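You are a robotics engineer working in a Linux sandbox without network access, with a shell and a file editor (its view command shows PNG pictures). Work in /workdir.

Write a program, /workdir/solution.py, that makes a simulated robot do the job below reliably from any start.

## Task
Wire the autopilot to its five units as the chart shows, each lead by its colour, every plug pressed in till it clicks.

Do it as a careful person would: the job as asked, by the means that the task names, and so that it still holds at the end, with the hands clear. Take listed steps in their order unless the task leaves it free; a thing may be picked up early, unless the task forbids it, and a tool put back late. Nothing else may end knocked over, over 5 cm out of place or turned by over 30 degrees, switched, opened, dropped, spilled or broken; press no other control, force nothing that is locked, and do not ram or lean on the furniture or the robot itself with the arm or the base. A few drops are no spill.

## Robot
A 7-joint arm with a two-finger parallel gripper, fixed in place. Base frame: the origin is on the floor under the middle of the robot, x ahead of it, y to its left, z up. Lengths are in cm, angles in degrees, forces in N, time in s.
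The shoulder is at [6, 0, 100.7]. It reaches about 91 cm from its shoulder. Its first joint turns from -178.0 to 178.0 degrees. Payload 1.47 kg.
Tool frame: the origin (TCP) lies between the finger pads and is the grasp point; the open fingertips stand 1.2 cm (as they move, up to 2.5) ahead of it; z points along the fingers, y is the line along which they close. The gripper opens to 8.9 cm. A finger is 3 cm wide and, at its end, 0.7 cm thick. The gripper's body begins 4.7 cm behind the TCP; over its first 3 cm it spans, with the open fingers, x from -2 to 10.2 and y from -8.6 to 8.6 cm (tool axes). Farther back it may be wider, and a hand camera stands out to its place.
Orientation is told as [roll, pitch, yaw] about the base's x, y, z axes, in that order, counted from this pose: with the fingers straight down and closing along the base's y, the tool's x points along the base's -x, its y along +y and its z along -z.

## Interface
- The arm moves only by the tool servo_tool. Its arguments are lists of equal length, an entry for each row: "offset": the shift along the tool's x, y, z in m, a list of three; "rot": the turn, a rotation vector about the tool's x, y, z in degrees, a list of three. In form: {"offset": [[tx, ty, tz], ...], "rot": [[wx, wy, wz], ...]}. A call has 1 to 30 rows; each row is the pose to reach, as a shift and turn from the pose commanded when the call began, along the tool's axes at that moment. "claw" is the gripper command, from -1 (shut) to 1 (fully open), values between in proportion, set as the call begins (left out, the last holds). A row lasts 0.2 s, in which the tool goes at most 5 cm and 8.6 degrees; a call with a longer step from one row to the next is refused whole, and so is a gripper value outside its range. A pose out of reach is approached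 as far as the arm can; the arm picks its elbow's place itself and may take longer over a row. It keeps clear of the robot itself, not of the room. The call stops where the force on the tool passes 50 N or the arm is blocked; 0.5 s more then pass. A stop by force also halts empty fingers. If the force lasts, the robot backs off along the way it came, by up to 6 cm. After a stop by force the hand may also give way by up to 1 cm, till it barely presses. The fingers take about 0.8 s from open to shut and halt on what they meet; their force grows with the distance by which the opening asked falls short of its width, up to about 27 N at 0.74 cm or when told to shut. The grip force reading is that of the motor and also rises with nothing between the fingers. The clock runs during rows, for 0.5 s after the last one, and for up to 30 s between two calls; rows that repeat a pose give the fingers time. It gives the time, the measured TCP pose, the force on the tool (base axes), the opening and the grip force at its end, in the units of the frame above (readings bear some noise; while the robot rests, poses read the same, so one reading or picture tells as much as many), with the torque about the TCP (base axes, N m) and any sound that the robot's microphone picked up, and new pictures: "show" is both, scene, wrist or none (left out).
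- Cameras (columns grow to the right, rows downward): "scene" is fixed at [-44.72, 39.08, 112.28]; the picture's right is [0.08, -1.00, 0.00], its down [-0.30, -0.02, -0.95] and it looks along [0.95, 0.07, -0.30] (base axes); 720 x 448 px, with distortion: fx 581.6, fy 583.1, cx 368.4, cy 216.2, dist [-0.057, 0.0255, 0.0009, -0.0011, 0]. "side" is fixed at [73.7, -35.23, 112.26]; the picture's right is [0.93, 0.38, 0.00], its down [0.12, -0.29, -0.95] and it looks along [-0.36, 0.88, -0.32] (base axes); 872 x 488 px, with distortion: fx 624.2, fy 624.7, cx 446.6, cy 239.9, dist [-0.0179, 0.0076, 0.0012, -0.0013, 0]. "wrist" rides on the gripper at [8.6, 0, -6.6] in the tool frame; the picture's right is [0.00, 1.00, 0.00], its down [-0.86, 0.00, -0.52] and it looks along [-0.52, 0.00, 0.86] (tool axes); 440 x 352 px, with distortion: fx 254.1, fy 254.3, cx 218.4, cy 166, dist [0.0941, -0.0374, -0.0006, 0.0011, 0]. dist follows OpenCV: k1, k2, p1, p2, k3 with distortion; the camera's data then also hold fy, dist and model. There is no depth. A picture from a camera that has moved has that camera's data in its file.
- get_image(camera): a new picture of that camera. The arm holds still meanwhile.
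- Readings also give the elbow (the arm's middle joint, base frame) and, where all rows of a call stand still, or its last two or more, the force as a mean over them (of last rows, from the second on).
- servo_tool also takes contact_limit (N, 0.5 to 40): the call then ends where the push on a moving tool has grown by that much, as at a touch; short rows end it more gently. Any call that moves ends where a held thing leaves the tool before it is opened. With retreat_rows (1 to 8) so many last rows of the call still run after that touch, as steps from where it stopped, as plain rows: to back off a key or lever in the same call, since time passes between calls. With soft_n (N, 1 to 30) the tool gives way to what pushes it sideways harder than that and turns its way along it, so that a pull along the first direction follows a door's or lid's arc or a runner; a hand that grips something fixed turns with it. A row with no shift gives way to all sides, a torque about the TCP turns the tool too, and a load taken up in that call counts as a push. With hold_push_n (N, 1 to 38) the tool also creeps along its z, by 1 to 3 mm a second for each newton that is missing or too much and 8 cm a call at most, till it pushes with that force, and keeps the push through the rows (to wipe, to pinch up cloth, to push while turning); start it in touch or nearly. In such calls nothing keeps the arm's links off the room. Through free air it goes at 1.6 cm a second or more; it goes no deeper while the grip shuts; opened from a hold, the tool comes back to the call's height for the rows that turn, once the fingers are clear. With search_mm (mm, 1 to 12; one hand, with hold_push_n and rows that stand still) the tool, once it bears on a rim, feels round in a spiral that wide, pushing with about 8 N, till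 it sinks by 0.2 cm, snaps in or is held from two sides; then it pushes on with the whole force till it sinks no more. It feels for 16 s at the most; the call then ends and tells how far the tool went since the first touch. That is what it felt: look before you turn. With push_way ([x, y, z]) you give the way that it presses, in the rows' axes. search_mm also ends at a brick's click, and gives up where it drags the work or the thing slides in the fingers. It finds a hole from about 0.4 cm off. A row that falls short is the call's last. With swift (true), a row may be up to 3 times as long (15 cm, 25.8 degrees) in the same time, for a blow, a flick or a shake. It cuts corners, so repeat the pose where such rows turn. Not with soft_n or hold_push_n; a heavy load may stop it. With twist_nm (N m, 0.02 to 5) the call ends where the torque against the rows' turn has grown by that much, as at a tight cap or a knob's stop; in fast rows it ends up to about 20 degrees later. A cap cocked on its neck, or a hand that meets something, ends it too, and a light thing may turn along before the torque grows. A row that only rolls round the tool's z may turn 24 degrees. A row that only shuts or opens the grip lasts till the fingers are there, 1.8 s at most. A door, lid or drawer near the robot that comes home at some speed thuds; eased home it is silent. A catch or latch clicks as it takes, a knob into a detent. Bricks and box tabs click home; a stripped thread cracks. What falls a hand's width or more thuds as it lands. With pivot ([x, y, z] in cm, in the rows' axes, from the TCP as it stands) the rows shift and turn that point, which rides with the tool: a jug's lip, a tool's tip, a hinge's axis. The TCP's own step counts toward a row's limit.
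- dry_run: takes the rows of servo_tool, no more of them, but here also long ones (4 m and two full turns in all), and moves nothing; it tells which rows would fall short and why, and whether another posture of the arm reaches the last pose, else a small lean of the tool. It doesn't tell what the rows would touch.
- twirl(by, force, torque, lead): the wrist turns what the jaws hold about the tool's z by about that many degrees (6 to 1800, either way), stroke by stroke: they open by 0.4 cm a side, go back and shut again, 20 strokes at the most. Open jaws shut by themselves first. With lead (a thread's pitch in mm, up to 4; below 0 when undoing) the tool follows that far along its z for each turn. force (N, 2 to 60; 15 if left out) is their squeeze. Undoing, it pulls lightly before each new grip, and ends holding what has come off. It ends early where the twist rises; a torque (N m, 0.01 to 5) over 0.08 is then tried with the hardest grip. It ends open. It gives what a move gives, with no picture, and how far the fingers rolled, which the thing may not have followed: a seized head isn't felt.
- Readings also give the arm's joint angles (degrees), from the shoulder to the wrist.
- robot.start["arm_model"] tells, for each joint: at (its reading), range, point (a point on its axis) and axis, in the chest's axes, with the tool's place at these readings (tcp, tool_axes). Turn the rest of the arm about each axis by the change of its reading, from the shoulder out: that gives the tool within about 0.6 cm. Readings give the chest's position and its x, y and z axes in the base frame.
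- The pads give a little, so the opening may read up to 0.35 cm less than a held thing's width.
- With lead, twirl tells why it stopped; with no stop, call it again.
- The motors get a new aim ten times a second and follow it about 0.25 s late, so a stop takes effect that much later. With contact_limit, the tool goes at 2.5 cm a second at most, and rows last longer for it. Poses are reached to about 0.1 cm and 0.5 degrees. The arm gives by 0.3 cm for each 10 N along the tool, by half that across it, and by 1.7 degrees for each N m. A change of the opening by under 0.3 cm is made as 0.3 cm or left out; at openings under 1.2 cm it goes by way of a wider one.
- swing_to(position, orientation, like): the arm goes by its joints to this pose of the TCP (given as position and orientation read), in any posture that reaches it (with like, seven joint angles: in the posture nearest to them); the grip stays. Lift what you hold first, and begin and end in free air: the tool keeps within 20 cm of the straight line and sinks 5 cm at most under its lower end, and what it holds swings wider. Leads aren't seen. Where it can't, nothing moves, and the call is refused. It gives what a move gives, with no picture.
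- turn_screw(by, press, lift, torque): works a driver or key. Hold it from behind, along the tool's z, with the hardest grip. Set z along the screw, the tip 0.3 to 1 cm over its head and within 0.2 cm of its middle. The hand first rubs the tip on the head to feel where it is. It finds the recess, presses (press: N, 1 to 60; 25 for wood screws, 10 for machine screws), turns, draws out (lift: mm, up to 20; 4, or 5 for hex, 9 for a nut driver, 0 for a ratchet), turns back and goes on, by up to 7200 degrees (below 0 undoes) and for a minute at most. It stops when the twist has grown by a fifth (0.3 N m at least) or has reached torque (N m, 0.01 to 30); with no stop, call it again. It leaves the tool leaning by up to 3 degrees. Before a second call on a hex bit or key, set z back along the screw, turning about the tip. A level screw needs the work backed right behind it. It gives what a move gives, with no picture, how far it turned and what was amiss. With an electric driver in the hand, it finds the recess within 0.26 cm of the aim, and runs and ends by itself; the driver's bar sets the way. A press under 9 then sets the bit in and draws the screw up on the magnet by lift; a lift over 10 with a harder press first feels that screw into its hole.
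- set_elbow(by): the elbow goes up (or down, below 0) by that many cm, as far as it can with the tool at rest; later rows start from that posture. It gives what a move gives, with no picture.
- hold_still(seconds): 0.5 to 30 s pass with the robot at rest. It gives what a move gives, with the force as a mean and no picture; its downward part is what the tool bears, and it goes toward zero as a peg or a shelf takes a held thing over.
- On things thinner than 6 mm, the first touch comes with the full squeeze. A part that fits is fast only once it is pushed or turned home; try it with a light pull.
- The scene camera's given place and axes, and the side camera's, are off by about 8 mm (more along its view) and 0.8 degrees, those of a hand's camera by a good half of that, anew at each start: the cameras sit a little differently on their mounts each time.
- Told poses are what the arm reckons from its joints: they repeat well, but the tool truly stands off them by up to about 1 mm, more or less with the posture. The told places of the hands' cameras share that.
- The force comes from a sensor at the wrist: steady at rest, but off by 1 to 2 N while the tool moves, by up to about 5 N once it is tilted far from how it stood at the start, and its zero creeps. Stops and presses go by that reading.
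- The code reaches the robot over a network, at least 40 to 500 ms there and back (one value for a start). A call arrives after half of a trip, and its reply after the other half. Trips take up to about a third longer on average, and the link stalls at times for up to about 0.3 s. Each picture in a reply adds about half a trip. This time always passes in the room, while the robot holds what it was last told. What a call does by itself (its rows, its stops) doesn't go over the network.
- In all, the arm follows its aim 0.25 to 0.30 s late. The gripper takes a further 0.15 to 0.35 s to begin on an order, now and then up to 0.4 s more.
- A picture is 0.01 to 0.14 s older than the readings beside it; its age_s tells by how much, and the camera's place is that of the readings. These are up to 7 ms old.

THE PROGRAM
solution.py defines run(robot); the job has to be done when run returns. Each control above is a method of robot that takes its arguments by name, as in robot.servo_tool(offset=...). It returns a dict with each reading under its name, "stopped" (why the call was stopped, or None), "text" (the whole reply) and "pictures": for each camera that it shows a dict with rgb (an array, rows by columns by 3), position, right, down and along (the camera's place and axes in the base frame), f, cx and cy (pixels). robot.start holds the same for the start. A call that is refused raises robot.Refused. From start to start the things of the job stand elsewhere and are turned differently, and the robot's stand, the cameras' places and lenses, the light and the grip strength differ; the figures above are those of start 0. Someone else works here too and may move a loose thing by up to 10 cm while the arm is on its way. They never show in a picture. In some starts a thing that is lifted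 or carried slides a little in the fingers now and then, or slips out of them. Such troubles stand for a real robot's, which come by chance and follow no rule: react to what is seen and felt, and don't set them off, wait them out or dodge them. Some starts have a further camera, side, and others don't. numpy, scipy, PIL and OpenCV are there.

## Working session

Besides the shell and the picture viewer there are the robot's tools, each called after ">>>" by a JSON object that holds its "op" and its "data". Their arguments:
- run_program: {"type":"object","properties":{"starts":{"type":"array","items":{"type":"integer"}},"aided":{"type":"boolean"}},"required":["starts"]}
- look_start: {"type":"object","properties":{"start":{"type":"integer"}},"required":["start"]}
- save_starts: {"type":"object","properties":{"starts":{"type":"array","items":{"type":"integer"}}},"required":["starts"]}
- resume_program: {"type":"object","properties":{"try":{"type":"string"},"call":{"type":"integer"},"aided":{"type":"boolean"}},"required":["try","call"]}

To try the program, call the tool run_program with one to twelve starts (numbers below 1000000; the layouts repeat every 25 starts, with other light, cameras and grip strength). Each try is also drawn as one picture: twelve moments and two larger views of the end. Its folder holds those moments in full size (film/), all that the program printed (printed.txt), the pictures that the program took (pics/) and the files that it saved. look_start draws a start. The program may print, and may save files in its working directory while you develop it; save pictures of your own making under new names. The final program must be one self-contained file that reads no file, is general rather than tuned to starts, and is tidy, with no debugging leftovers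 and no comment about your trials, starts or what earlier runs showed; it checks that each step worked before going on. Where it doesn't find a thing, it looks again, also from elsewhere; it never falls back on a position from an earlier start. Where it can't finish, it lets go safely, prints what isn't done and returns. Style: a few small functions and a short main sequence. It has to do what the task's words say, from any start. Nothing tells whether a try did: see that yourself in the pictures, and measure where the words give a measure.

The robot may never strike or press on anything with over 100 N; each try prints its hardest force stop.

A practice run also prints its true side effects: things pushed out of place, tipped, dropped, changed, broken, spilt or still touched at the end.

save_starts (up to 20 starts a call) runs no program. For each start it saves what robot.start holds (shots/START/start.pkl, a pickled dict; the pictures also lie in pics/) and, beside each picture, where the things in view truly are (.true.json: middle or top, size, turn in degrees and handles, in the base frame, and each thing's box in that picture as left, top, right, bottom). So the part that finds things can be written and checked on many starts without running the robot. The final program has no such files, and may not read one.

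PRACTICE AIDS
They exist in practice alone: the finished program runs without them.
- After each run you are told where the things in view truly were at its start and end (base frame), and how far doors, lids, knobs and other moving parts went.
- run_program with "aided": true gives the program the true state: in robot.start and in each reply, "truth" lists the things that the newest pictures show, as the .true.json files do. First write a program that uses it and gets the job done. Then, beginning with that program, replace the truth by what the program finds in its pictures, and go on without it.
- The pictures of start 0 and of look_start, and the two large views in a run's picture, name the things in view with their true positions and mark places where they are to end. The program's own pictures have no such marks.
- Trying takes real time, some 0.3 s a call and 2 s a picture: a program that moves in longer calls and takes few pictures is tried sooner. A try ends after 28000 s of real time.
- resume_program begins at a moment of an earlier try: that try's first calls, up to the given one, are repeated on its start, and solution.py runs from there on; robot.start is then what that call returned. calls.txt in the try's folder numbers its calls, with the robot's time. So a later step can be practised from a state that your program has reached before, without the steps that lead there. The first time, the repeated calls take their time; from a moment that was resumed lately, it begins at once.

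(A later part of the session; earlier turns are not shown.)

```bash
cd /workdir && cat src/g_plan.py
```

```text
# ---------------------------------------------------------------- choosing grips and ways

# plug: its pose as it lies; held: its pose in the tool's frame once gripped, y along the closing line;
# across: its size between the pads; bend: the side, along that y, to which its cord curves.
Grip = namedtuple('Grip', 'cost plug tool held opening across bend')
# The slopes at which a plug is gripped for plugging, by the camera's side: that of its cord, or of its pin.
SLOPES = {-1: (14, 20, 27, 35, 43), 1: (55, 50, 60, 45)}


def fouling(cords, tool, width):
    """About how many cm of cord lie where the fingers go, and how many in the bulk of the hand."""
    local = carry(inv(tool), cords)
    local = local[norm(local - (0, 0, -5)) < 14]
    balls = hand_balls(width)
    balls = balls[balls[:, 3] > 0]
    fingers = (abs(local - (0, 0, .3)) < (1.6, width / 2 + .9, 2.3)).all(1)
    return np.array([fingers.sum(), (norm(local[:, None] - balls[:, :3]) < balls[:, 3]).any(1).sum()]) / 45


def plug_in_hand(slope, camera_side, depth):
    """A plug's pose in the tool's frame. slope: the fingers' angle off its normal, toward its pin;
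    depth: how far the pads' lowest corner reaches past its axis. The pads end just behind its face."""
    cos, sin = np.cos(np.radians(slope)), np.sin(np.radians(slope))
    tool = aimed((0, 0, 0), (-cos, 0, sin), camera_side * np.array([sin, 0, cos]))
    corners = carry(tool, [(-1.5, 0, TIP), (1.5, 0, TIP)])
    tool[:3, 3] = -depth - corners[:, 0].min(), 0, -FACE_CLEAR - corners[:, 2].max()
    return inv(tool)


def contact(slope, depth):
    """How much of the plug's length the pads bear on."""
    corner, tan = FACE_CLEAR + 3 * np.cos(np.radians(slope)), np.tan(np.radians(abs(slope) + .1))
    return min(corner + depth * tan, 2.3) - max(corner - depth / tan, FACE_CLEAR)


def grip_frames(link, plug):
    """The ways to set the closing line across a plug: the plug's frame turned so, and its size between the pads."""
    wide, thick = link.body
    if thick:
        frames = [(plug @ turn(z=roll), thick if roll % 180 else wide) for roll in range(0, 360, 90)]
    else:
        frames = [(aimed(plug[:3, 3], plug[:3, 2], UP + (1e-6, 0, 0)) @ turn(z=roll), wide) for roll in range(0, 360, 20)]
    return frames if plug[2, 2] < STANDING else [max(frames, key=lambda f: f[0][2, 0])]


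def squared(tool, plug):
    """A plug's pose in the tool's frame once the jaws have centred and squared it."""
    local = inv(tool) @ plug
    x, _, z, middle = (local @ pose(-UP * BODY / 2))[:3].T * (1, 0, 1)
    return aimed(middle + unit(z) * BODY / 2, z, x)


def grips(world, link, plug, loosely=False):
    """The grips on a plug that the hand has room for. loosely: also those that are only fit to move it."""
    own = carry(inv(plug), world.leads[link])
    cords = np.vstack([world.cords(link), world.leads[link][(norm(own[:, :2]) > 1.4) | (abs(own[:, 2] + 3) > 4.5)]])
    shapes = [(slope, side, 0, 0) for side in SLOPES for slope in SLOPES[side]]
    if loosely:
        shapes = list(product((-40, -20, 0, 20, 40), (1, -1), (0, -18, 18, -33, 33), (0, -16, 16)))
    depths = np.arange(1.3, -.2 if loosely else .42, -.04)
    for (slope, camera_side, skew, roll), (frame, across) in product(shapes, grip_frames(link, plug)):
        level = frame if plug[2, 2] < STANDING else aimed(plug[:3, 3], plug[:3, 2], UP)
        slanted = level @ pose(-UP * BODY / 2) @ turn(x=skew) @ turn(z=roll) @ pose(UP * BODY / 2)
        tools = slanted @ [pose((-depth, 0, 0)) for depth in depths] @ inv(plug_in_hand(slope, camera_side, 0))
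        bend, found = np.clip(carry(inv(level), world.leads[link])[:, 1].mean(), -1, 1), []
        for spare in (1.4, .7):
            opening = np.hypot(*link.body) + spare + abs(skew) / 25
            fits = np.flatnonzero(world.hand_room(tools, opening) > .04)
            if not len(fits) or world.hand_room(tools[fits[0]] @ pose((0, 0, -APPROACH)), opening)[0] < 0:
                continue
            tool, depth = tools[fits[0]], depths[fits[0]]
            cost = (fouling(cords, tool, opening) @ (6, .5) + 1.4 - spare + (abs(skew) + abs(roll)) / 10
                    + 6 * excess(1.3 - contact(slope, max(depth, .3))) + excess(5 * (.55 - depth))
                    + sum(8 * excess(1 - norm(carry(old, -8 * UP) - carry(tool, -8 * UP)) / 5) for old in world.failed))
            found.append(Grip(cost, frame, tool, squared(tool, level), opening, across, bend))
        if found:
            grip = min(found, key=lambda grip: grip.cost)
            if (cost := grip.cost + world.ease(grip.tool)) < 50:
                yield grip._replace(cost=cost)


def seatings(world, link, end, held, across):
    """The tool's poses with the held plug home in its socket, each with its cost, the best first."""
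    leans = range(-120, 121, 15) if not link.body[1] else (0, 180) if across == link.body[0] else (90, 270)
    cords, found = world.cords(link), []
    for lean in leans:
        tool = world.home(link, end, lean) @ inv(held)
        way = np.array([tool, tool @ pose((0, 0, -APPROACH)), raised(tool, 6)])
        if world.hand_room(way, across + RELEASE).min() > 0:
            cost = world.ease(tool) + fouling(cords, tool, across + RELEASE) @ (2, .6) + excess(abs(lean) / 90)
            found.append((cost, tool))
    return sorted((seat for seat in found if seat[0] < 30), key=lambda seat: seat[0])


def usual_holds(world, link, end):
    """For each side of the camera, the first hold with which the hand has room at this socket."""
    holds = [[plug_in_hand(slope, side, .5) for slope in SLOPES[side]] for side in SLOPES]
    return [next((held for held in some if seatings(world, link, end, held, link.body[0])), some[0]) for some in holds]


def resting_places(world, link, end, plugs, costs):
    """Of some poses on the table, those where a plug can be gripped well for this socket, each with its cost,
    the best first. Those over a case are laid on its top."""
    around = carry(np.array(plugs), grid([0], (-3, 0, 3), (2, -1, -3.5)))
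    ground = world.ground(around)
    around[..., 2] += ground
    local = carry(inv(world.board), around)
    cords = world.cords(link)
    cords = cKDTree(np.vstack([cords[world.height(cords) < 8], SHOULDER]))
    costs = (np.array(costs) + excess(2.6 - cords.query(around)[0].min(1))
             + excess(3.5 - world.gap(around + 3 * UP).min(1)) + 40 * np.ptp(ground, axis=1)
             + 9 * excess(-6 - local[..., 1].min(1)) + excess(abs(local[..., 0]).max(1) - 37))
    holds, found = usual_holds(world, link, end), []
    for index in np.argsort(costs)[:100]:
        plug = raised(plugs[index], ground[index].max())
        tools = plug @ inv(holds)
        ease = [world.ease(tool) for tool in tools] + 30 * excess(-world.hand_room(tools, 3.5))
        found.append((costs[index] + min(ease.min() + 2, ease.mean()), plug))
    return sorted((place for place in found if place[0] < 40), key=lambda place: place[0])


def places_round(world, link, end):
    """Where the loose plug may lie, pointing away, while the other is in this socket."""
    socket = world.socket(link, end)
    socket[2] = world.board[2, 3] + .6
    ways = [(heading(world.front + angle), far) for angle in range(0, 360, 10) for far in (9, 13, 16, 19)]
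    return resting_places(world, link, 1 - end, [aimed(socket + far * way, way, UP) for way, far in ways],
                          [((far - 15.5) / 4) ** 2 for _, far in ways])


def places_near(world, link, plug):
    """Where a plug that is hard to reach may be laid instead."""
    yaw = np.degrees(np.arctan2(plug[1, 2], plug[0, 2]))
    middle = np.array([*plug[:2, 3], world.board[2, 3] + .6])
    moves = grid(*[np.arange(-21, 22, 3)] * 2, (-80, -55, -30, 0, 30, 55, 80))
    plugs = [aimed(middle + (x, y, 0), heading(yaw + twist), UP) for x, y, twist in moves]
    far = [excess(norm((p[:3, 3] - 17 * p[:3, 2] - SHOULDER)[:2]) - 56) for p in plugs]
    return resting_places(world, link, 0, plugs, norm(moves * (.15, .15, .03)) + .3 * np.array(far))


def bringing(grip, tool, place):
    """The pose, turned as this one, that has the held plug at a place."""
    return pose(place - (tool @ grip.held)[:3, 3]) @ tool


def ways_by_landing(world, link, grip, seat, places):
    """The stops for a lead's first plug, each with its cost: the lead is hung over a place, the other plug is
    set down there, and the lead is drawn on to the socket. It lands best on the side to which its cord curves."""
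    plug = seat @ grip.held
    side = grip.bend * plug[:3, 1]
    for (cost, place), tool in product(places, (seat, aimed((0, 0, 0), -UP, np.cross(UP, seat[:3, 1])))):
        if fouling(carry(place, grid((0, 1.4), (-2, 0, 2), (0, -2, -4))), seat, grip.across + RELEASE).any():
            continue
        steep = -(tool @ grip.held)[2, 2]
        landing = place[:3, 3] + DRAG * (place[:3, 3] - plug[:3, 3]) * (1, 1, 0)
        hanging = 1.8 * side - 3.3 * (1 + np.sqrt(abs(1 - steep ** 2))) * plug[:3, 0] - (29.4 - 8.6 * steep) * UP
        touch = bringing(grip, tool, landing - hanging)
        lifted = between(raised(grip.tool, 10), raised(touch, 3))
        lifted = lifted[len(lifted) // 2]
        lifted[2, 3] = touch[2, 3] + 2
        cost += 4 * excess(.3 - side @ place[:3, 2]) + snagging(world, link, np.linspace(landing, plug[:3, 3] + 8 * UP, 20))
        yield cost, [raised(grip.tool, 10), lifted, raised(touch, 3), raised(touch, -1.5), raised(seat, 6)], place[:3, 3]


def snagging(world, link, points):
    """How much of the other leads is near these points, which the lead's cord will sweep."""
    cords = world.cords(link)
    return (cKDTree(points).query(cords[world.height(cords) > 2.5])[0] < 1.2).sum() / 45


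def ways_on_tether(world, link, end, grip, seat):
    """The stops for a lead's second plug, round the seated one in front, behind or above, each with its cost."""
    anchor, plug = world.socket(link, 1 - end) + (BODY + RELIEF) * UP, seat @ grip.held
    middle = ((grip.tool @ grip.held)[:3, 3] + plug[:3, 3]) / 2
    for aside, height, cost in ((8, 13, 0), (-6, 14, 3), (0, 19, 3)):
        via = middle + aside * heading(world.front) + (height - world.height(middle)) * UP
        stops = [raised(grip.tool, height / 2), bringing(grip, seat, via), raised(seat, height - 6)]
        tools = np.array(through([grip.tool] + stops))
        tails = carry(tools @ grip.held, [-UP * (BODY + RELIEF)])[:, 0]
        if norm(tails[len(tails) // 3:] - anchor).max() < TETHER:
            cost += snagging(world, link, np.linspace(tails, anchor, 16).reshape(-1, 3))
            yield cost, stops, None


def best_run(world, grip, stops, start=None):
    """The postures that take the gripped plug through the stops, and their cost; None if there is no clear way."""
    runs = []
    for long_way in (False, True):
        tools = through(stops, long_way)
        if world.hand_room(np.array(tools), grip.across).min() > -.15:
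            run = postures_along(world, tools, start)
            if run:
                runs.append((run[0], run[1] + 3 * long_way))
        if runs and runs[0][1] < 12:
            break
    return min(runs, key=lambda run: run[1], default=None)


def approach(grip):
    """The stops from high over a plug down to its grip."""
    ready = grip.tool @ pose((0, 0, -APPROACH))
    inward = unit(SHOULDER - ready[:3, 3]) * (1, 1, 0) * np.clip(norm(SHOULDER - ready[:3, 3]) - 68, 0, 6)
    return [pose(11 * UP + inward) @ ready @ pose((0, 0, -3)), ready]


# stops: the way on from the grip; rest: where a loose plug will then lie; run: the postures on the way.
Plan = namedtuple('Plan', 'cost grip stops rest run')


def best_plan(world, options, start):
    """The best of the most promising plans for which the arm has a way.
    start: the arm's posture if it holds the plug already."""
    plans = []
    for plan in sorted((option for option in options if option.cost < 100), key=lambda option: option.cost)[:40]:
        before = approach(plan.grip) if start is None else []
        run = best_run(world, plan.grip, before + [plan.grip.tool] + plan.stops, start)
        if run:
            plans.append(plan._replace(cost=plan.cost + run[1] / 3, run=run[0]))
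        if len(plans) == 5:
            break
    return min(plans, key=lambda plan: plan.cost, default=None)


def best_grips(world, link, loosely=False):
    return sorted((grip for plug in world.loose[link] for grip in grips(world, link, plug, loosely)),
                  key=lambda grip: grip.cost)


def plan_plugging(world, link, candidates, start=None):
    """The best way to bring a plug over the lead's next socket with one of these grips."""
    end, options = world.open_end(link), []
    places = [] if world.seats(link) else places_round(world, link, end)[:8:2]
    for grip in candidates:
        for seat_cost, seat in seatings(world, link, end, grip.held, grip.across)[:3]:
            ways = ways_on_tether(world, link, end, grip, seat) if world.seats(link) else \
                ways_by_landing(world, link, grip, seat, places)
            options += [Plan(grip.cost + seat_cost + cost, grip, stops + [raised(seat, HOVER + link.pin)], rest, None)
                        for cost, stops, rest in ways]
    return best_plan(world, options, start)


def way_to_rest(world, grip, place):
    """The stops that lay the held plug down at a place."""
    tools = np.array([raised(place @ inv(grip.held), lift) for lift in np.arange(.05, 3, .1)])
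    ends = grip.tool, tools[np.argmax(world.hand_room(tools, grip.opening) > .08)]
    height = world.ground(np.linspace(ends[0][:3, 3], ends[1][:3, 3], 20)).max() + 6
    return [raised(tool, max(height - world.height(tool[:3, 3]), 2)) for tool in ends] + [ends[1]]


def plan_moving(world, link, candidates, start=None):
    """The best way to lay a plug where it is easier to grip, with one of these grips."""
    options, places = [], {}
    for grip in candidates:
        key = grip.plug.tobytes()
        if key not in places:
            places[key] = places_round(world, link, 1 - world.open_end(link)) if world.seats(link) else \
                places_near(world, link, grip.plug)
        for cost, place in places[key][:15]:
            stops = way_to_rest(world, grip, place)
            cost += grip.cost + world.ease(stops[-1]) + 50 * (world.hand_room(np.array(stops), grip.opening).min() < 0)
            options.append(Plan(cost, grip, stops, place[:3, 3], None))
    return best_plan(world, options, start)
```

```bash
cd /workdir && cat src/h_act.py src/d_arm.py
```

```text
# ---------------------------------------------------------------- handling the plugs

def holding(arm):
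    """Whether the jaws' opening is that of a plug."""
    return arm.grip is not None and .95 < arm.width < 2.2


def aim_again(arm, world, link, grip):
    """Looks at the plug from close by and returns the grip, set right."""
    TAG[0] = 'ready'  #D
    outline = Outline([arm.look()], world.colour[link], link, carry(grip.plug, -UP * BODY / 2), grip.across)
    plug = outline.fit(grip.plug, LEVEL) if outline.windows else None
    if plug is not None: print('   ready', round(outline.match(plug), 2), (inv(grip.plug) @ plug)[:3, 3], off(plug, link, world))  #D
    if plug is None or outline.match(plug) < .55 or norm(plug[:3, 3] - grip.plug[:3, 3]) > 1:
        raise Trouble('the plug is not where it was seen')
    return grip._replace(plug=plug, tool=plug @ inv(grip.plug) @ grip.tool)


def close_on(arm, world, link, grip, sizes):
    """Shuts the jaws on a plug till they hold it by one of these sizes, if any are named.
    A flat plug may jam by its edges or roll the wrong way: then the jaws come again, shifted or rolled."""
    level = grip.plug if grip.plug[2, 2] < STANDING else aimed(grip.plug[:3, 3], grip.plug[:3, 2], UP)
    middle, least = carry(level, -UP * BODY / 2), 0
    for shift, roll in ((0, 0), (.8, 0), (-.8, 0), (0, 18), (0, -18), (0, 0)):
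        tool = raised(level @ pose((0, shift, 0)) @ turn(z=roll) @ inv(level) @ grip.tool, abs(roll) / 30)
        if arm.grip:
            if world.hand_room(tool, grip.opening)[0] < 0:
                continue
            arm.jaws(grip.opening)
            arm.slide(tool, contact_limit=8)
        arm.jaws(0)
        across = next((size for size in link.body if abs(arm.width - size) < .15), arm.width)
        if link.body[1] and across < 2.2:
            least = max(least, .95 if across > 1.8 else (sum(link.body) - across) / 2)
        plug = raised(level, np.clip(least + world.ground(middle) - world.height(middle), 0, .4))
        arm.grip = grip._replace(tool=arm.aim, held=squared(arm.tool, plug), across=across)
        if not sizes or across in sizes or not holding(arm) or grip.plug[2, 2] < STANDING:
            return
        print('   jammed', arm.width)  #D


def take(arm, world, link, plan, sizes):
    """Comes down on a plug, looks once more and grips it."""
    grip = plan.grip
    arm.travel(world, plan.run[0])
    arm.jaws(grip.opening)
    arm.follow(plan.run[1:len(through(approach(grip)))])
    if grip.plug[2, 2] > STANDING:
        grip = aim_again(arm, world, link, grip)
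    arm.slide(grip.tool @ pose((0, 0, 1 - APPROACH)))
    arm.slide(grip.tool, contact_limit=6)
    if norm(arm.tool[:3, 3] - grip.tool[:3, 3]) > .5:
        TAG[0] = 'blocked'; arm.look(); print('   blocked', (inv(grip.tool) @ arm.tool)[:3, 3], arm.reply['wrist_force'], str(arm.reply['stopped'])[:60])  #D
        raise Trouble('something is in the way of the fingers')
    close_on(arm, world, link, grip, sizes)
    TAG[0] = 'grip'; arm.look()  #D
    print('   grip', arm.width, (inv(grip.tool) @ arm.tool)[:3, 3], off(arm.tool @ arm.grip.held, link, world))  #D
    if not holding(arm):
        raise Trouble('the grip missed the plug')


def carry_out(arm, world, link, plan):
    """Carries the held plug along the plan's way; at its top the hanging lead may come to rest."""
    world.leads[link] = np.zeros((0, 3))
    if plan.rest is not None:
        world.expected[link] = plan.rest
    top = len(plan.run) - forward(plan.run[::-1])[0][:, 2, 3].round(1).argmax()
    arm.follow(plan.run[:top])
    arm.wait(4)
    arm.follow(plan.run[top:])


def rise(arm, world):
    """Takes the empty hand up over the cords; where one has caught on it, dips and goes round."""
    for attempt in range(8):
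        short = 22 - world.height(carry(arm.aim, TIP * UP))
        if short < 2:
            break
        back = -arm.aim[:3, 2] * (1, 1, 0) * short / 2
        ways = [pose(UP * short + back * share) @ arm.aim for share in (1, .4, 0, -.5)]
        runs = [postures_along(world, between(arm.aim, tool), arm.joints) for tool in ways]
        costs = [(run[1] if run else 200) + 3 * index + 500 * (world.hand_room(tool, arm.width)[0] < 1)
                 for index, (run, tool) in enumerate(zip(runs, ways))]
        if not arm.slide(ways[np.argmin(costs)], contact_limit=5):
            print('   rise stopped', short.round(), world.height(carry(arm.aim, TIP * UP)).round(), str(arm.reply['stopped'])[:70])  #D
            aside = arm.aim @ pose(((0, 4, -2), (0, -6, -2), (-4, 0, -2), (4, 2, -2))[attempt % 4])
            if world.hand_room(raised(aside, -2), arm.width)[0] > 1:
                arm.slide(raised(arm.aim, -2), contact_limit=5)
                arm.slide(raised(aside, -2), contact_limit=5)
    if arm.width < WIDE - .5:
        arm.jaws(WIDE)


def let_go(arm, world):
    """Opens the jaws a little and draws the hand back and up."""
    if world.height(carry(arm.aim, TIP * UP)) < 18:
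        arm.jaws(min(max(arm.width, 1.2) + RELEASE, 4))
        arm.slide(arm.aim @ pose((0, 0, -APPROACH)), contact_limit=6)
    arm.grip = None
    rise(arm, world)


def clicks(arm, rows, force, way, **options):
    """Presses through the rows; tells whether the plug was heard to click."""
    reply = arm.servo(rows, hold_push_n=force, push_way=unit(way).tolist(), **options)
    arm.aim = arm.tool
    plug = arm.tool @ arm.grip.held; print('   press', force, options.get('search_mm'), reply.get('heard'), plug[:3, 3] - SOCK[0], np.degrees(np.arccos(-plug[2, 2])).round(1), reply['wrist_force'], reply.get('the tool went since the first touch'), str(reply['stopped'])[17:30]) if force > 5 or reply.get('heard') else 0  #D
    return 'snap' in str(reply.get('heard'))
SOCK = [0]  #D


def press_through(arm):
    """Presses a plug that has entered its socket, circling a little so that it does not jam, then eases off."""
    way = -arm.aim[2, :3] * (1, 1, GIVE)
    for force, radius in ((20, .35), (26, .6)):
        rows = [pose(radius * min(row / 14, 1) * heading(60 * row)) @ arm.aim for row in range(26)] + [arm.aim] * 2
        if clicks(arm, rows, force, way) | clicks(arm, [arm.aim] * 6, 4, way):
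            return True
    return False


def press_home(arm, world, link, end):
    """Lowers the held plug onto its socket, feels for the hole and presses till it clicks."""
    socket = world.socket(link, end)
    SOCK[0] = socket  #D
    hover = aimed(socket + (link.pin + HOVER) * UP, -UP, (arm.aim @ arm.grip.held)[:3, 0]) @ inv(arm.grip.held)
    for reach in (4, 9):
        arm.slide(hover)
        TAG[0] = 'hover'; arm.look()  #D
        print('   hover', arm.width, off(arm.tool @ arm.grip.held, link, world))  #D
        if not holding(arm):
            raise Trouble('the plug slipped out')
        arm.slide(raised(hover, .2 - HOVER), contact_limit=4)
        if clicks(arm, [arm.aim] * 2, 10, -arm.aim[2, :3], search_mm=reach):
            return
        entered = (arm.tool @ arm.grip.held)[2, 3] - socket[2] < link.pin - .2
        if entered and press_through(arm):
            return
        arm.slide(raised(arm.aim, link.pin + HOVER))
        if entered:
            break
    raise Trouble('the plug did not click')


def locate(arm, world, link):
    """Looks for the lead's loose plugs: where they should be, where its cord shows, then all over the table."""
    everywhere = carry(world.board, [(-30, 4, 0), (30, 4, 0), (0, 6, 0), (-32, 18, 0), (32, 18, 0)])
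    for place in (world.expected.get(link), None, *everywhere):
        if world.loose[link]:
            return
        if place is None:
            low = world.leads[link][world.height(world.leads[link]) < 4]
            place = np.median(low, 0) if len(low) > 100 else None
        if place is not None:
            TAG[0] = 'locate'  #D
            survey(arm, world, place)
    if not world.loose[link]:
        raise Trouble('no loose plug was found')


def choose(world, link, may_move):
    """The plan for the lead's next socket, or one that moves a plug that cannot be gripped well, and which it is."""
    plugging = plan_plugging(world, link, best_grips(world, link))
    limit = np.inf if plugging is None else (plugging.cost - 12) * may_move
    moving = plan_moving(world, link, best_grips(world, link, True)[:10]) if limit > 13 else None
    print(world.colour[link], world.open_end(link), 'plan', desc(world, plugging), 'move', desc(world, moving), 't', DBG[1].reply['clock'], 'n', len(LOG)); LOG[-1]['state'] = snap(world)  #D
    return (moving, False) if moving and moving.cost < limit else (plugging, True)


def plug_in(arm, world, link, may_move):
    """One try at the lead's next socket."""
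    world.loose[link] = world.standing.pop(link, None) or world.loose[link]
    locate(arm, world, link)
    end, world.expected[link] = world.open_end(link), world.loose[link][0][:3, 3]
    plan, plugging = choose(world, link, may_move)
    if plan is None:
        raise OutOfReach('the plug is out of reach')
    world.expected[link] = plan.grip.plug[:3, 3]
    world.failed.append(plan.grip.tool)
    sizes = [size for size in link.body if plugging and size and seatings(world, link, end, plan.grip.held, size)]
    take(arm, world, link, plan, sizes)
    plan = plan_plugging(world, link, [arm.grip], arm.joints) if arm.grip.across in sizes else None
    if plugging: print('   then', desc(world, plan))  #D
    if plan:
        carry_out(arm, world, link, plan)
        press_home(arm, world, link, end)
        world.seated.add((link, end))
        world.failed.clear()
        let_go(arm, world)


def put_down(arm, world, link):
    """Lays the held plug where it is easy to grip again."""
    grip = arm.grip._replace(tool=arm.aim)
    plan = plan_moving(world, link, [grip], arm.joints)
    print('   put', desc(world, plan))  #D
    if plan:
        carry_out(arm, world, link, plan)


def unplug(world, link):
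    """Takes the lead's seated plug as the one to grip next, so that the lead gets laid out anew."""
    print('  UNPLUG')  #D
    world.standing[link] = world.seats(link)
    world.seated -= {(link, 0), (link, 1)}


def connect(arm, world, link):
    """Plugs in both ends of a lead, the unit's first, and looks whether they hold."""
    stuck = 0
    for attempt in range(12):
        try:
            plug_in(arm, world, link, attempt % 3 < 2)
        except (Trouble, arm.robot.Refused) as trouble:
            print('  TROUBLE', str(trouble)[:100], 't', arm.reply['clock'])  #D
            stuck += isinstance(trouble, OutOfReach)
        if holding(arm):
            with suppress(Trouble, arm.robot.Refused):
                put_down(arm, world, link)
        let_go(arm, world)
        world.loose[link] = []
        if stuck == 2 and world.seats(link):
            unplug(world, link)
            stuck = 0
        if world.open_end(link) is None:
            TAG[0] = 'done'  #D
            survey(arm, world, (world.socket(link, 0) + world.socket(link, 1)) / 2)
        if world.open_end(link) is None or stuck > 2:
            return


def wire_all(arm, world):
    """Works through the leads, then again through any that are not home.
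    The back row goes first, from its middle out, as the hand leans over the front row."""
    for _ in range(3):
        tried = []
        while waiting := [link for link in world.unfinished() if link not in tried]:
            tried.append(min(waiting, key=lambda link: abs(link.sockets[1][0]) - link.sockets[1][1]))
            connect(arm, world, tried[-1])
        TAG[0] = 'done'  #D
        survey(arm, world, world.board[:3, 3])
        if not world.unfinished():
            return


def run(robot):
    arm, world = Arm(robot), None
    try:
        world = find_board(arm)
        DBG.extend([world, arm])  #D
        read_chart(arm, world)
        TAG[0] = 'first'  #D
        for x in (28, -28):
            survey(arm, world, carry(world.board, (x, 4, 0)))
        wire_all(arm, world)
    except (Trouble, robot.Refused) as trouble:
        print('Stopped early:', trouble)
        if world:
            with suppress(Trouble, robot.Refused):
                let_go(arm, world)
    finally:  #D
        if world: pickle.dump(dict(log=LOG, board=world.board, chart=world.chart, fix=arm.mount_fix, tint=arm.tint), open('log.pkl', 'wb'))  #D
    missing = [link.name for link in (world.unfinished() if world else LINKS)]
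    print('Not wired: ' + ', '.join(missing) if missing else 'All five leads are wired.')
    print('t', arm.reply['clock'])  #D
DBG = []  #D
def snap(w): return dict(seated=[(LINKS.index(l), e) for l, e in w.seated], leads=[np.float32(w.leads[l]) for l in LINKS], loose=[list(w.loose[l]) for l in LINKS])  #D
def desc(w, p):  #D
    if not p: return 'none'  #D
    g = p.grip; loc = lambda x: carry(inv(w.board), x).round().astype(int)[:2]  #D
    return f"c{p.cost:.0f} g{g.cost:.0f} a{np.degrees(np.arcsin(g.held[2,2])):.0f}{'B' if g.held[0,2]>0 else 'A'} b{g.bend:.0f} w{g.across} at{loc(g.plug[:3,3])} y{np.degrees(np.arctan2(*(inv(w.board)@g.plug)[1::-1,2])):.0f} dip{-np.degrees(np.arcsin(g.plug[2,2])):.0f} roll{np.degrees(np.arcsin(g.plug[2,1])):.0f}" + (f" rest{loc(p.rest)} y{np.degrees(np.arctan2(*(inv(w.board)@p.stops[-1]@g.held)[1::-1,2])):.0f}" if p.rest is not None else '')  #D
def off(plug, link, w):  #D
    T = [t for t in LOG[-1]['truth'] or [] if t['name'] == w.colour[link] + ' plug']  #D
    if not T: return ''  #D
    m = carry(plug, -UP * (BODY - link.pin) / 2); t = min(T, key=lambda t: norm(m - t['centre']))  #D
    return f"true{plug[:3,:3].T @ (t['centre'] - m)} tilt {t['tilt']} vs {np.degrees(np.arccos(-plug[2,2])):.0f}"  #D


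# ---------------------------------------------------------------- moving

class Arm:
    """The robot's controls in terms of poses, with its last readings."""

    def __init__(self, robot):
        self.robot, self.random = robot, np.random.default_rng(0)
        self.mount_fix, self.tint, self.grip = np.eye(4), np.ones(3), None
        self.note(robot.start)

    def note(self, reply, aim=None):
        if reply.get('heard') and 'snap' not in str(reply['heard']): print('   HEARD', reply['heard'], reply['clock'])  #D
        self.reply, self.joints, self.width = reply, np.array(reply['joint angles'], float), reply['width']
        self.tool = pose(reply['position'], Rotation.from_euler('xyz', reply['orientation'], True).as_matrix()) @ DOWN
        lost = aim is None or reply['stopped'] or norm(aim[:3, 3] - self.tool[:3, 3]) > .7
        self.aim = self.tool if lost else aim
        return reply

    def servo(self, tools, **options):
        rows = inv(self.aim) @ np.array(tools)
        return self.note(self.robot.servo_tool(
            offset=(rows[:, :3, 3] / 100).tolist(),
            rot=Rotation.from_matrix(rows[:, :3, :3]).as_rotvec(degrees=True).tolist(), **options), tools[-1])

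    def slide(self, tool, **options):
        """A short straight move; tells whether it got there."""
        return not self.servo(between(self.aim, tool) + [tool], **options)['stopped']

    def jaws(self, width):
        self.servo([self.aim] * 6, claw=float(2 * width / WIDE - 1))

    def wait(self, seconds):
        self.note(self.robot.hold_still(seconds=seconds), self.aim)

    def swing(self, posture):
        tool = forward(posture)[0][0]
        angles = Rotation.from_matrix((tool @ DOWN)[:3, :3]).as_euler('xyz', True)
        reply = self.robot.swing_to(position=tool[:3, 3].tolist(), orientation=angles.tolist(), like=posture.tolist())
        if self.note(reply, tool)['stopped']:
            raise Trouble('the arm was stopped: ' + str(reply['stopped']))

    def follow(self, postures):
        """Goes through a run of postures in as few swings as keep the tool on its way."""
        run = np.vstack([self.joints, postures])
        tools, at = forward(run)[0], 0
        marks = carry(tools, [(0, 0, TIP), (8, 0, -8)])
        while at < len(run) - 1:
            to = at + 1
            while to + 1 < len(run):
                line = forward(np.linspace(run[at], run[to + 1], to + 2 - at))[0]
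                if norm(carry(line, [(0, 0, TIP), (8, 0, -8)]) - marks[at:to + 2]).max() > 1.2:
                    break
                to += 1
            try:
                self.swing(run[to])
            except self.robot.Refused:
                print('   refused', run[at].round(), run[to].round())  #D
                if self.servo(between(self.aim, tools[at + 1]) + list(tools[at + 2:to + 1]))['stopped']:
                    raise Trouble('the arm was stopped')
            at = to

    def travel(self, world, goal, floor=16):
        """Goes to a posture high over everything, by way of another if the direct way is not clear."""
        for attempt in range(400):
            way = np.linspace(self.joints, goal, 24)
            if attempt:
                via = (self.joints + goal) / 2 + self.random.normal(0, min(5 + attempt / 4, 50), 7) / JOINT_WEIGHT / 2
                via = np.clip(via, LOW + 8, HIGH - 8)
                way = np.vstack([np.linspace(self.joints, via, 13), np.linspace(via, goal, 12)[1:]])
            ends = world.height(forward(way[[0, -1]])[0][:, :3, 3]).min()
            if not world.lofty(way[2:-2], min(floor, ends - 4.5)).all():
                continue
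            if strain(way).max() > strain(way[[0, -1]]).max() + 15 + attempt / 8:
                continue
            try:
                for leg in ([way[12], goal] if attempt else [goal]):
                    pieces = int(abs((leg - self.joints) * JOINT_WEIGHT).max() / 45) + 1
                    for posture in np.linspace(self.joints, leg, pieces + 1)[1:]:
                        self.swing(posture)
                return
            except self.robot.Refused:
                print('   travel refused', self.joints.round(), posture.round())  #D
        raise Trouble('no free way for the arm')

    def look(self):
        """A picture from the hand's camera, once the arm is at rest."""
        self.wait(.5)
        reply = self.robot.get_image(camera='wrist')
        LOG.append(dict(pic=reply['pictures']['wrist'], tool=self.tool, width=self.width, truth=reply.get('truth'), tag=TAG[0]))  #D
        return View(reply['pictures']['wrist'], self)

    def look_at(self, world, target, side, slant, distance, floor=17):
        """A picture of the target from this side and this far off the plumb line, or None if out of reach."""
        back = heading(side) * np.sin(np.radians(slant)) + UP * np.cos(np.radians(slant))
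        camera = aimed(target + distance * back, -back, heading(side + 90))
        options = np.vstack([inverse(camera @ turn(z=roll) @ inv(MOUNT))[::2] for roll in range(0, 360, 20)])
        if not len(options):
            return None
        cost = strain(options) + norm((options - self.joints) * JOINT_WEIGHT) / 30
        options = options[np.argsort(cost)[:(cost < 15).sum()]]
        for some in np.array_split(options, len(options) // 40 + 1):
            if len(some) and (clear := world.lofty(some, floor)).any():
                self.travel(world, some[clear][0])
                return self.look()
        return None
TAG = ['']  #D
```

```bash
cd /workdir && cat src/e_see.py src/f_leads.py
```

```text
# ---------------------------------------------------------------- pictures

class View:
    """A picture from the hand's camera and where it was taken."""

    def __init__(self, picture, arm):
        self.arm, self.rgb = arm, picture['rgb']
        self.told = pose(picture['position'], np.c_[picture['right'], picture['down'], picture['along']])
        self.focal = np.array([picture['f'], picture['fy']])
        self.centre, self.lens = np.array([picture['cx'], picture['cy']]), np.array(picture['dist'], float)
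        self.tool, self.width, self.masks = arm.tool, arm.width, {}

    @property
    def camera(self):
        return self.told @ self.arm.mount_fix

    def pixels(self, points):
        seen = carry(inv(self.camera), points)
        x, y = np.moveaxis(np.clip(seen[..., :2] / np.maximum(seen[..., 2:], .5), -1.4, 1.4), -1, 0)
        k1, k2, p1, p2 = self.lens[:4]
        r = x * x + y * y
        k = 1 + k1 * r + k2 * r * r
        return np.stack([x * k + 2 * p1 * x * y + p2 * (r + 2 * x * x),
                         y * k + 2 * p2 * x * y + p1 * (r + 2 * y * y)], -1) * self.focal + self.centre

    def rays(self, pixels):
        flat = cv2.undistortPoints(((pixels - self.centre) / self.focal).reshape(-1, 1, 2), np.eye(3), self.lens)
        return unit(np.c_[flat[:, 0], np.ones(len(flat))]) @ self.camera[:3, :3].T

    def on_level(self, pixels, z):
        rays, eye = self.rays(pixels), self.camera[:3, 3]
        return eye + rays * ((z - eye[2]) / rays[:, 2:])

    def read(self, image, points, outside=0.):
        """The image's values where the points show."""
        column, row = np.moveaxis(self.pixels(points), -1, 0)
        return ndimage.map_coordinates(image, [row, column], order=1, cval=outside, output=np.float32)

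    def beside(self, things):
        """1 where the picture shows none of these things, each given by its corners."""
        image = np.ones(self.rgb.shape[:2], np.uint8)
        for corners in things:
            cv2.fillConvexPoly(image, cv2.convexHull(self.pixels(corners).astype(np.int32)), 0)
        return image

    @cached_property
    def free(self):
        """1 where the fingers do not hide the room."""
        parts = [part for side in (1, -1) for part in np.split(finger(self.width, side), [-4])]
        star = np.vstack([np.eye(3), -np.eye(3)])[:, None]
        return self.beside(carry(self.tool, part[:, :3] + (part[:, 3:] + .45) * star).reshape(-1, 3) for part in parts)

    def mask(self, colour):
        """How much of this colour each pixel holds, from 0 to 1."""
        if colour not in self.masks:
            light = cv2.GaussianBlur(self.rgb / self.arm.tint, (0, 0), .5)
            total, grey = light.sum(2, keepdims=True), np.array(CHROMA['white'])
            tinge = (light - total * grey) / (total + .12)
            if colour == 'white':
                level = (light / grey).min(2) / 3
                around = cv2.medianBlur(np.uint8(np.clip(120 * level, 0, 255)), 61) / 120
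                share = np.clip((level / np.maximum(around, .55) - 1.03) / .3, 0, 1)
                share *= np.clip((.04 - norm(cv2.blur(tinge, (3, 3)))) / .015, 0, 1)
            else:
                full = CHROMA[colour] - grey
                amount = tinge @ full / (full @ full)
                stray = norm(tinge - amount[..., None] * full) / norm(full)
                share = np.clip((amount - .2) / .5, 0, 1) * np.clip((.13 + .17 * amount - stray) / .08, 0, 1)
            self.masks[colour] = share.astype(np.float32)
        return self.masks[colour]


# ---------------------------------------------------------------- the board and the chart

def guess_boards(view, table):
    """Board poses for the orange patches that have the autopilot's size."""
    orange = cv2.inRange(cv2.cvtColor(view.rgb, cv2.COLOR_RGB2HSV), (7, 150, 50), (19, 255, 255))
    _, labels, stats, _ = cv2.connectedComponentsWithStats(orange)
    for index in 1 + np.argsort(-stats[1:, 4])[:3]:
        points = view.on_level(np.argwhere(labels == index)[:, ::-1], table + 2.8)
        (x, y), size, angle = cv2.minAreaRect(points[:, :2].astype(np.float32))
        if 11 < max(size) < 16.5 and 7.5 < min(size) < 13:
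            away = np.degrees(np.arctan2(y - SHOULDER[1], x - SHOULDER[0]))
            angle += 90 * (size[0] < size[1])
            yield pose((x, y, table)) @ turn(z=away - 90 + (angle - away) % 180 - 90)


def find_hole(view, frame, hole, reach):
    """The pixel of a socket's hole near the frame's origin: a dark patch with a rim. None if not plain."""
    fine, wide, deep = 30, hole[0], hole[1] or hole[0]
    a, b, n = int((wide / 2 + .35) * fine), int((deep / 2 + .35) * fine), int(reach * fine)
    x, y = abs(np.mgrid[-a:a + 1, -b:b + 1]) / fine
    edge = np.maximum(x - wide / 2, y - deep / 2) if hole[1] else np.hypot(x, y) - wide / 2
    blur = .55 * norm(frame[:3, 3] - view.camera[:3, 3]) / view.focal[0]
    basis = np.linalg.qr(np.c_[np.ones(edge.size), ndtr(-edge / blur).ravel(), ndtr((.07 - edge) / blur).ravel()])[0]
    patch = carry(frame, grid(np.arange(-a - n, a + n + 1), np.arange(-b - n, b + n + 1), [0]) / fine)
    fitted = total = 0
    for channel in np.moveaxis(view.rgb, -1, 0):
        flat = view.read(channel, patch).reshape(2 * (a + n) + 1, -1)
        flat -= flat.mean()
        parts = [cv2.matchTemplate(flat, k.reshape(edge.shape).astype(np.float32), cv2.TM_CCORR) for k in basis.T]
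        fitted += parts[1] ** 2 + parts[2] ** 2
        total += cv2.matchTemplate(flat * flat, np.ones(edge.shape, np.float32), cv2.TM_CCORR) - parts[0] ** 2
    score = fitted / (total + 12 * edge.size)
    i, j = np.unravel_index(score.argmax(), score.shape)
    if score[i, j] < .6 or not (0 < i < 2 * n and 0 < j < 2 * n):
        return None
    peak = [.5 * (s[0] - s[2]) / (s[0] - 2 * s[1] + s[2]) for s in (score[i - 1:i + 2, j], score[i, j - 1:j + 2])]
    return view.pixels(carry(frame, np.array([i - n + peak[0], j - n + peak[1], 0]) / fine))


def adjust(arm, board, views, reach):
    """Fits the board's pose and the camera's true seat on the hand to the holes seen."""
    holes = [(view, socket, find_hole(view, board @ pose(socket), link.hole, reach))
             for view in views for link in LINKS for socket in link.sockets
             if view.read(view.free, carry(board, [socket]))[0] > .99]
    holes = [hole for hole in holes if hole[2] is not None]
    if len(holes) < 16:
        raise Trouble('the sockets were not found')

    def errors(v):
        arm.mount_fix = pose(v[:3]) @ turn(*v[3:6])
        moved = board @ pose(v[6:9]) @ turn(z=v[9])
        return np.concatenate([view.pixels(carry(moved, socket)) - pixel for view, socket, pixel in holes] + [v[:6] / 3])

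    fit = least_squares(errors, np.zeros(10), loss='cauchy', f_scale=2.5 * reach).x
    return board @ pose(fit[6:9]) @ turn(z=fit[9]), np.median(abs(errors(fit)))


def measure_board(arm, guess):
    """Looks at the board from several sides and returns its exact pose."""
    world = World(guess)
    shots = ((0, 0, 8, 28), (0, 0, 35, 21), (-10, -70, 30, 21), (-10, 20, 10, 20), (-6, 80, 35, 22),
             (10, 70, 30, 21), (10, -20, 10, 20), (6, -80, 35, 22))
    views = [arm.look_at(world, carry(guess, (x, 0, 3)), world.front + side, slant, distance, 7)
             for x, side, slant, distance in shots]
    views = [view for view in views if view]
    places = [seen[:3, 3] for view in views for seen in guess_boards(view, guess[2, 3])]
    guess = pose(np.median(places + [guess[:3, 3]], 0), guess[:3, :3])
    for reach in (1.8, .8, .3):
        guess, error = adjust(arm, guess, views, reach)
    if error > .6:
        raise Trouble('the sockets do not match the board')
    plate = carry(guess, grid((-10.5, -9, 9, 10.5), np.arange(-4, 11), [.6]))
    shades = np.vstack([np.stack([view.read(c, plate, np.nan) for c in np.moveaxis(view.rgb, -1, 0)], 1) for view in views])
    arm.tint = np.nanmedian(shades, 0)
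    print('board', len(views), error.round(2), arm.tint, guess[:3, 3])  #D
    return guess


def find_board(arm):
    """Sweeps the hand's camera over the bench till the board is found."""
    for bearing in (45, 75, 15, 105, -15, 45):
        try:
            arm.swing(np.array([bearing, -10, 0, 110, 0, 62, 0.]))
        except arm.robot.Refused:
            continue
        for guess in guess_boards(arm.look(), BENCH_HEIGHT):
            try:
                return World(measure_board(arm, guess))
            except Trouble as trouble:
                print('board', trouble)  #D
                arm.mount_fix = np.eye(4)
    raise Trouble('the board was not found')


def fit_chart(world, view):
    """The chart's pose, how well its drawing matches, and how much of each colour each of its lines holds."""
    def on_face(points):
        return np.c_[np.array(points)[:, 0], np.zeros(len(points)), np.array(points)[:, 1]]

    rim = np.array([p for p in grid(*[np.linspace(-1, 1, 7)] * 2) if abs(p).max() == 1])
    inside, outside = (on_face(rim * (np.array([6.8, 5.8]) + margin) + (0, 12)) for margin in (-.5, .5))
    lines = [on_face(np.linspace(*link.line, 8)) for link in LINKS]
    orange = view.mask('paper orange')
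    inked = np.max([view.mask(colour) for colour in COLOURS[:4]], 0) * (1 - orange)
    best = np.array([0, 22, 0.])
    for step, count in ((1.3, 15), (.5, 4), (.2, 4)):
        tries = best + grid(*[np.arange(-count, count + 1)] * 3) * step * (1, .7, 1.5)
        faces = np.tile(np.eye(4), (len(tries), 1, 1))
        faces[:, :3, :3], faces[:, :2, 3] = spin(np.radians(tries[:, 2]), 2), tries[:, :2]
        faces = world.board @ faces @ turn(x=-CHART_LEAN)
        score = sum(sign * view.read(cv2.GaussianBlur(image, (0, 0), 3 * step), carry(faces, points)).mean(1)
                    for sign, image, points in ((1, orange, inside), (-1, orange, outside), (1, inked, np.vstack(lines))))
        best, face = tries[score.argmax()], faces[score.argmax()]
    shares = [[view.read(view.mask(colour), carry(face, line)).mean() for colour in COLOURS] for line in lines]
    return face, score.max(), np.array(shares)


def read_chart(arm, world):
    """Finds where the chart stands and which colour it gives to each unit."""
    for x, side, distance in ((2, 0, 40), (-8, 25, 44), (12, -25, 44), (2, 0, 48)):
        view = arm.look_at(world, carry(world.board, (x, 22, 12)), world.front + side, 55, distance)
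        if view:
            face, score, shares = fit_chart(world, view)
            links, colours = linear_sum_assignment(-shares)
            if score > .8 and np.sort(shares[links, colours])[1] > .4:
                world.chart, world.colour = face, {link: COLOURS[c] for link, c in zip(LINKS, colours)}
                return
    raise Trouble('the chart could not be read')


# ---------------------------------------------------------------- the leads

def plug_parts(link, across):
    """The corners of a plug's body, of its strain relief with the start of the cord, and of its pin."""
    def ring(radius, z):
        return [(*(radius * heading(a))[:2], z) for a in range(0, 360, 30)]

    wide, thick = link.body
    if thick:
        body = grid((-.5, .5), (-.5, .5), (0, -1)) * (wide + thick - across, across, BODY)
        pin = grid((-.5, .5), (-.5, .5), (0, 1)) * (*np.roll(link.hole, int(across == wide)) - .08, link.pin)
    else:
        body = np.array(ring(wide / 2, 0) + ring(wide / 2, -BODY))
        pin = np.array(ring(link.hole[0] / 2 - .03, 0) + ring(link.hole[0] / 2 - .03, link.pin))
    return body, np.array(ring(.37, -BODY) + ring(.25, -BODY - RELIEF) + ring(.18, -BODY - RELIEF - .4)), pin


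class Outline:
    """Compares a plug's outline at any pose with the colour that the pictures show round one place."""

    def __init__(self, views, colour, link, middle, across=None):
        self.parts, self.windows = plug_parts(link, across or link.body[0]), []
        for view in views:
            size = view.focal[0] / carry(inv(view.camera), middle)[2]
            steps = np.arange(-int(3 * size), int(3 * size) + 1, 1 + int(size / 14))
            pixels = grid(steps, steps)
            pixels = (pixels[norm(pixels) < 3 * size] + view.pixels(middle)).astype(int)
            pixels = pixels[((pixels >= 0) & (pixels < view.rgb.shape[1::-1])).all(1)]
            pixels = pixels[view.free[pixels[:, 1], pixels[:, 0]] > 0]
            if len(pixels) > .35 * len(steps) ** 2:
                self.windows.append((view, np.float32(pixels), view.mask(colour)[pixels[:, 1], pixels[:, 0]], size))

    def distances(self, plug):
        """For each picture, how far each pixel lies outside the plug's outline, in cm."""
        for view, pixels, _, size in self.windows:
            nearest = []
            for part in self.parts:
                corners = cv2.convexHull(np.float32(view.pixels(carry(plug, part))))[:, 0]
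                normals = unit((np.roll(corners, -1, 0) - corners)[:, ::-1] * np.float32((1, -1)))
                nearest.append((normals @ pixels.T - (normals * corners).sum(1)[:, None]).max(0))
            outside = np.minimum(*nearest[:2])
            pin_in_front = (view.camera[:3, 3] - plug[:3, 3]) @ plug[:3, 2] > 0
            yield (np.maximum(outside, -nearest[2]) if pin_in_front else outside) / size

    def errors(self, plug, blur=.07):
        return np.concatenate([np.clip(.5 - outside / (3 * blur), 0, 1) - window[2]
                               for outside, window in zip(self.distances(plug), self.windows)])

    def match(self, plug):
        """Near 1 where the colour fills the outline and keeps inside it."""
        return np.mean([window[2][outside < -.08].sum() / max((outside < -.08).sum(), 1)
                        - window[2][abs(outside - .25) < .13].sum() / max((abs(outside - .25) < .13).sum(), 1)
                        for outside, window in zip(self.distances(plug), self.windows)])

    def fit(self, plug, stiffness, blurs=(.2, .07)):
        """The best pose near this one. stiffness: how firmly each of its shifts and turns is held."""
        def moved(v):
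            return plug @ pose(v[:3] - UP * BODY / 2) @ turn(*v[3:] * 30) @ pose(UP * BODY / 2)

        v = np.zeros(6)
        for blur in blurs:
            v = least_squares(lambda u: np.r_[self.errors(moved(u - 1), blur), (u - 1) * stiffness], v + 1,
                              diff_step=.01, max_nfev=10, xtol=2e-3, ftol=1e-4).x - 1
        return moved(v)


def carve(world, views, colour, centre):
    """The points round the centre that show this colour in every picture, and how strongly."""
    def agreed(points, spread):
        seen = np.array([view.read(np.where(telling, cv2.dilate(view.mask(colour), np.ones((spread,) * 2)), np.nan),
                                   points, np.nan) for view, telling in zip(views, tellings)])
        return np.where(np.isfinite(seen).sum(0) >= 3, np.nan_to_num(seen, nan=1).min(0), 0)

    paper = carry(world.chart, grid((-.52, .52), [0], (0, 1.02)) * (CHART_WIDTH, 0, CHART_HEIGHT))
    tellings = [view.free & view.beside([paper] * (colour == 'white')) for view in views]
    cells = carry(pose((*centre[:2], world.board[2, 3])), grid(*[np.arange(-REGION, REGION)] * 2, np.arange(19)) + .5)
    cells = cells[agreed(cells, 15) > .4]
    points = (cells[:, None] + grid(*[(-.375, -.125, .125, .375)] * 3)).reshape(-1, 3)
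    points = points[agreed(points, 3) > .4]
    points = points[world.gap(points) > np.where(world.height(points) > 7, .8, .2)]
    return points, agreed(points, 1)


def settled(world, outline, link, plug):
    """The plug laid exactly level, flat or on edge, if the pictures show it nearly so."""
    along, middle = unit(plug[:3, 2] * (1, 1, 0)), carry(plug, -UP * BODY / 2)
    above = world.height(middle) - world.ground(middle)
    if abs(plug[2, 2]) > .16 or abs(above - .75) > .45:
        return plug
    flat = aimed(middle + along * BODY / 2 + (.6 - above) * UP, along, UP)
    if not link.body[1]:
        level = outline.fit(flat, LEVEL, [.07])
        return level if outline.match(level) > outline.match(plug) - .1 else plug
    poses = [outline.fit(flat, LEVEL, [.07]),
             outline.fit(raised(flat, .25) @ turn(z=90), LEVEL[[1, 0, 2, 4, 3, 5]], [.07]), plug]
    return poses[np.argmax([outline.match(p) for p in poses] + np.array([.04, .04, 0]))]


def best_fit(world, outline, link, middle):
    """The plug's pose round a place, tried from several beginnings and the other way round."""
    def misfit(plug):
        sunk = -world.room(carry(plug, np.vstack(outline.parts))).min()
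        return norm(outline.errors(plug)) * (1 + excess(sunk - .15))

    starts = [min((pose(middle) @ turn(z=yaw) @ turn(y=dip) @ aimed((1.1, 0, 0), (1, 0, 0), UP)
                   for yaw in range(0, 360, 20)), key=lambda plug: norm(outline.errors(plug, .2))) for dip in (0, 35, 75)]
    starts.append(starts[0] @ pose(-2.2 * UP) @ turn(x=180))
    rolls = (0, 60, 120) if link.body[1] else (0,)
    return min((outline.fit(start @ turn(z=roll), .3) for start in starts for roll in rolls), key=misfit)


def find_plugs(world, views, link, points, strength):
    """The poses of the lead's loose plugs, fitted to the thick places of its cloud."""
    if len(points) < 50:
        return []
    tree, plugs = cKDTree(points), []
    bulk = np.array([strength[near].sum() for near in tree.query_ball_point(points, .8)])
    bulk[world.height(points) > 7] = 0
    for seated in world.seated:
        bulk[norm(points - world.socket(*seated) - 1.3 * UP) < 1.9] = 0
    for _ in range(6):
        if bulk.max() < 55 or len(plugs) == 2 - len(world.seats(link)):
            break
        near = tree.query_ball_point(points[bulk.argmax()], 1.3)
        middle = np.average(points[near], 0, bulk[near] ** 2)
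        bulk[norm(points - middle) < 1.7] = 0
        outline = Outline(views, world.colour[link], link, middle)
        if len(outline.windows) < 3:
            continue
        plug = best_fit(world, outline, link, middle)
        FITS.append((link, 0, outline.match(plug), plug))  #D
        if outline.match(plug) > .62 and all(norm(plug[:3, 3] - other[:3, 3]) > 1 for other in plugs):
            plugs.append(settled(world, outline, link, plug))
            bulk[norm(points - carry(plug, -UP * 1.6)) < 2] = 0
    return plugs
FITS = []  #D


def cord_of(points, plugs):
    """The part of a cloud that hangs together with these plugs, with their true shape in place of their blur."""
    if not plugs or not len(points):
        return points
    bodies = carry(np.array(plugs), grid((-.3, .3), (-.5, 0, .5), np.arange(-BODY, .1, .2))).reshape(-1, 3)
    points = np.vstack([bodies, points])
    cells = np.int32(points - points.min(0))
    filled = np.zeros(cells.max(0) + 1, bool)
    filled[tuple(cells.T)] = True
    labels = ndimage.label(filled, np.ones((3, 3, 3)))[0][tuple(cells.T)]
    keep = np.isin(labels, labels[:len(bodies)]) & (cKDTree(bodies).query(points)[0] > 1.5)
    return np.vstack([bodies, points[keep]])


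def edge_strength(view, link, plug):
    """How sharply the picture changes across the outline of a plug's body at this pose."""
    corners = cv2.convexHull(np.float32(view.pixels(carry(plug, plug_parts(link, link.body[0])[0]))))[:, 0]
    sides = np.roll(corners, -1, 0) - corners
    places, normals = corners + np.linspace(.05, .95, 10)[:, None, None] * sides, unit(sides[:, ::-1] * (1, -1))
    inner, outer = (cv2.remap(view.rgb, np.float32(places + step * normals), None, cv2.INTER_LINEAR) / 255
                    for step in (-.9, .9))
    return np.average(np.sqrt(norm(inner - outer) / (norm(inner + outer) + .12)).mean(0), weights=norm(sides))


def check_seats(world, views):
    """Takes back each seated plug whose socket the pictures show open, or that they show lifted."""
    lifts = np.arange(-.3, 1.3, .1)
    for link, end in list(world.seated):
        home, socket = world.home(link, end), world.board @ pose(link.sockets[end])
        clear = [view for view in views if view.read(view.free, carry(home, [0 * UP, -4 * UP])).min() > .99]
        if len(clear) < 3:
            continue
        holes = sum(find_hole(view, socket, link.hole, .3) is not None for view in clear)
        edges = [np.mean([edge_strength(view, link, raised(home, lift)) for view in clear]) for lift in lifts]
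        lift, there = lifts[np.argmax(edges)], max(edges) > .23
        SEEN.append(f'{world.colour[link][0]}{end} {holes}/{lift:.1f}/{max(edges):.2f}')  #D
        if (lift > .35 if there else holes > 0):
            print('  UNSEATED', SEEN[-1])  #D
            world.seated.remove((link, end))
            world.expected[link], world.standing[link] = home[:3, 3], [raised(home, lift + .1)] * int(there)
SEEN = []  #D


def renew(world, views, centre):
    """Replaces what is known of the leads round a place by what these pictures show."""
    def unseen(points):
        inside = abs(points - centre)[:, :2].max(1) < REGION - 1
        return ~inside | (np.sum([view.read(view.free, points) > .9 for view in views], 0) < 3)

    check_seats(world, views)
    for link in LINKS:
        points, strength = carve(world, views, world.colour[link], centre)
        found = find_plugs(world, views, link, points, strength)
        kept = [plug for plug in world.loose[link] if unseen(carry(plug, [3 * UP, -5 * UP])).any()
                and all(norm(plug[:3, 3] - other[:3, 3]) > 1.5 for other in found)]
        world.loose[link] = (found + kept)[:2 - len(world.seats(link))]
        points = np.vstack([world.leads[link][unseen(world.leads[link])], points])
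        world.leads[link] = cord_of(points, world.loose[link] + world.seats(link))


def survey(arm, world, centre):
    """Looks at a place from four sides and renews what is known of the leads there."""
    views, first = [], arm.random.uniform(-25, 25) + world.front
    centre = np.array([*centre[:2], world.board[2, 3] + 2])
    for side in (0, 90, 180, 270, 45, 315, 135, 225):
        for slant in (30, 16) if len(views) < 4 else ():
            view = arm.look_at(world, centre, first + side, slant, 33)
            if view:
                views.append(view)
                break
    if len(views) >= 3:
        SEEN.clear(); LOG[-1]['centre'] = centre; LOG[-1]['n'] = len(views); LOG[-1]['before'] = snap(world)  #D
        renew(world, views, centre)
        if TAG[0] == 'done': print('   seats', *sorted(SEEN))  #D
    return views
```

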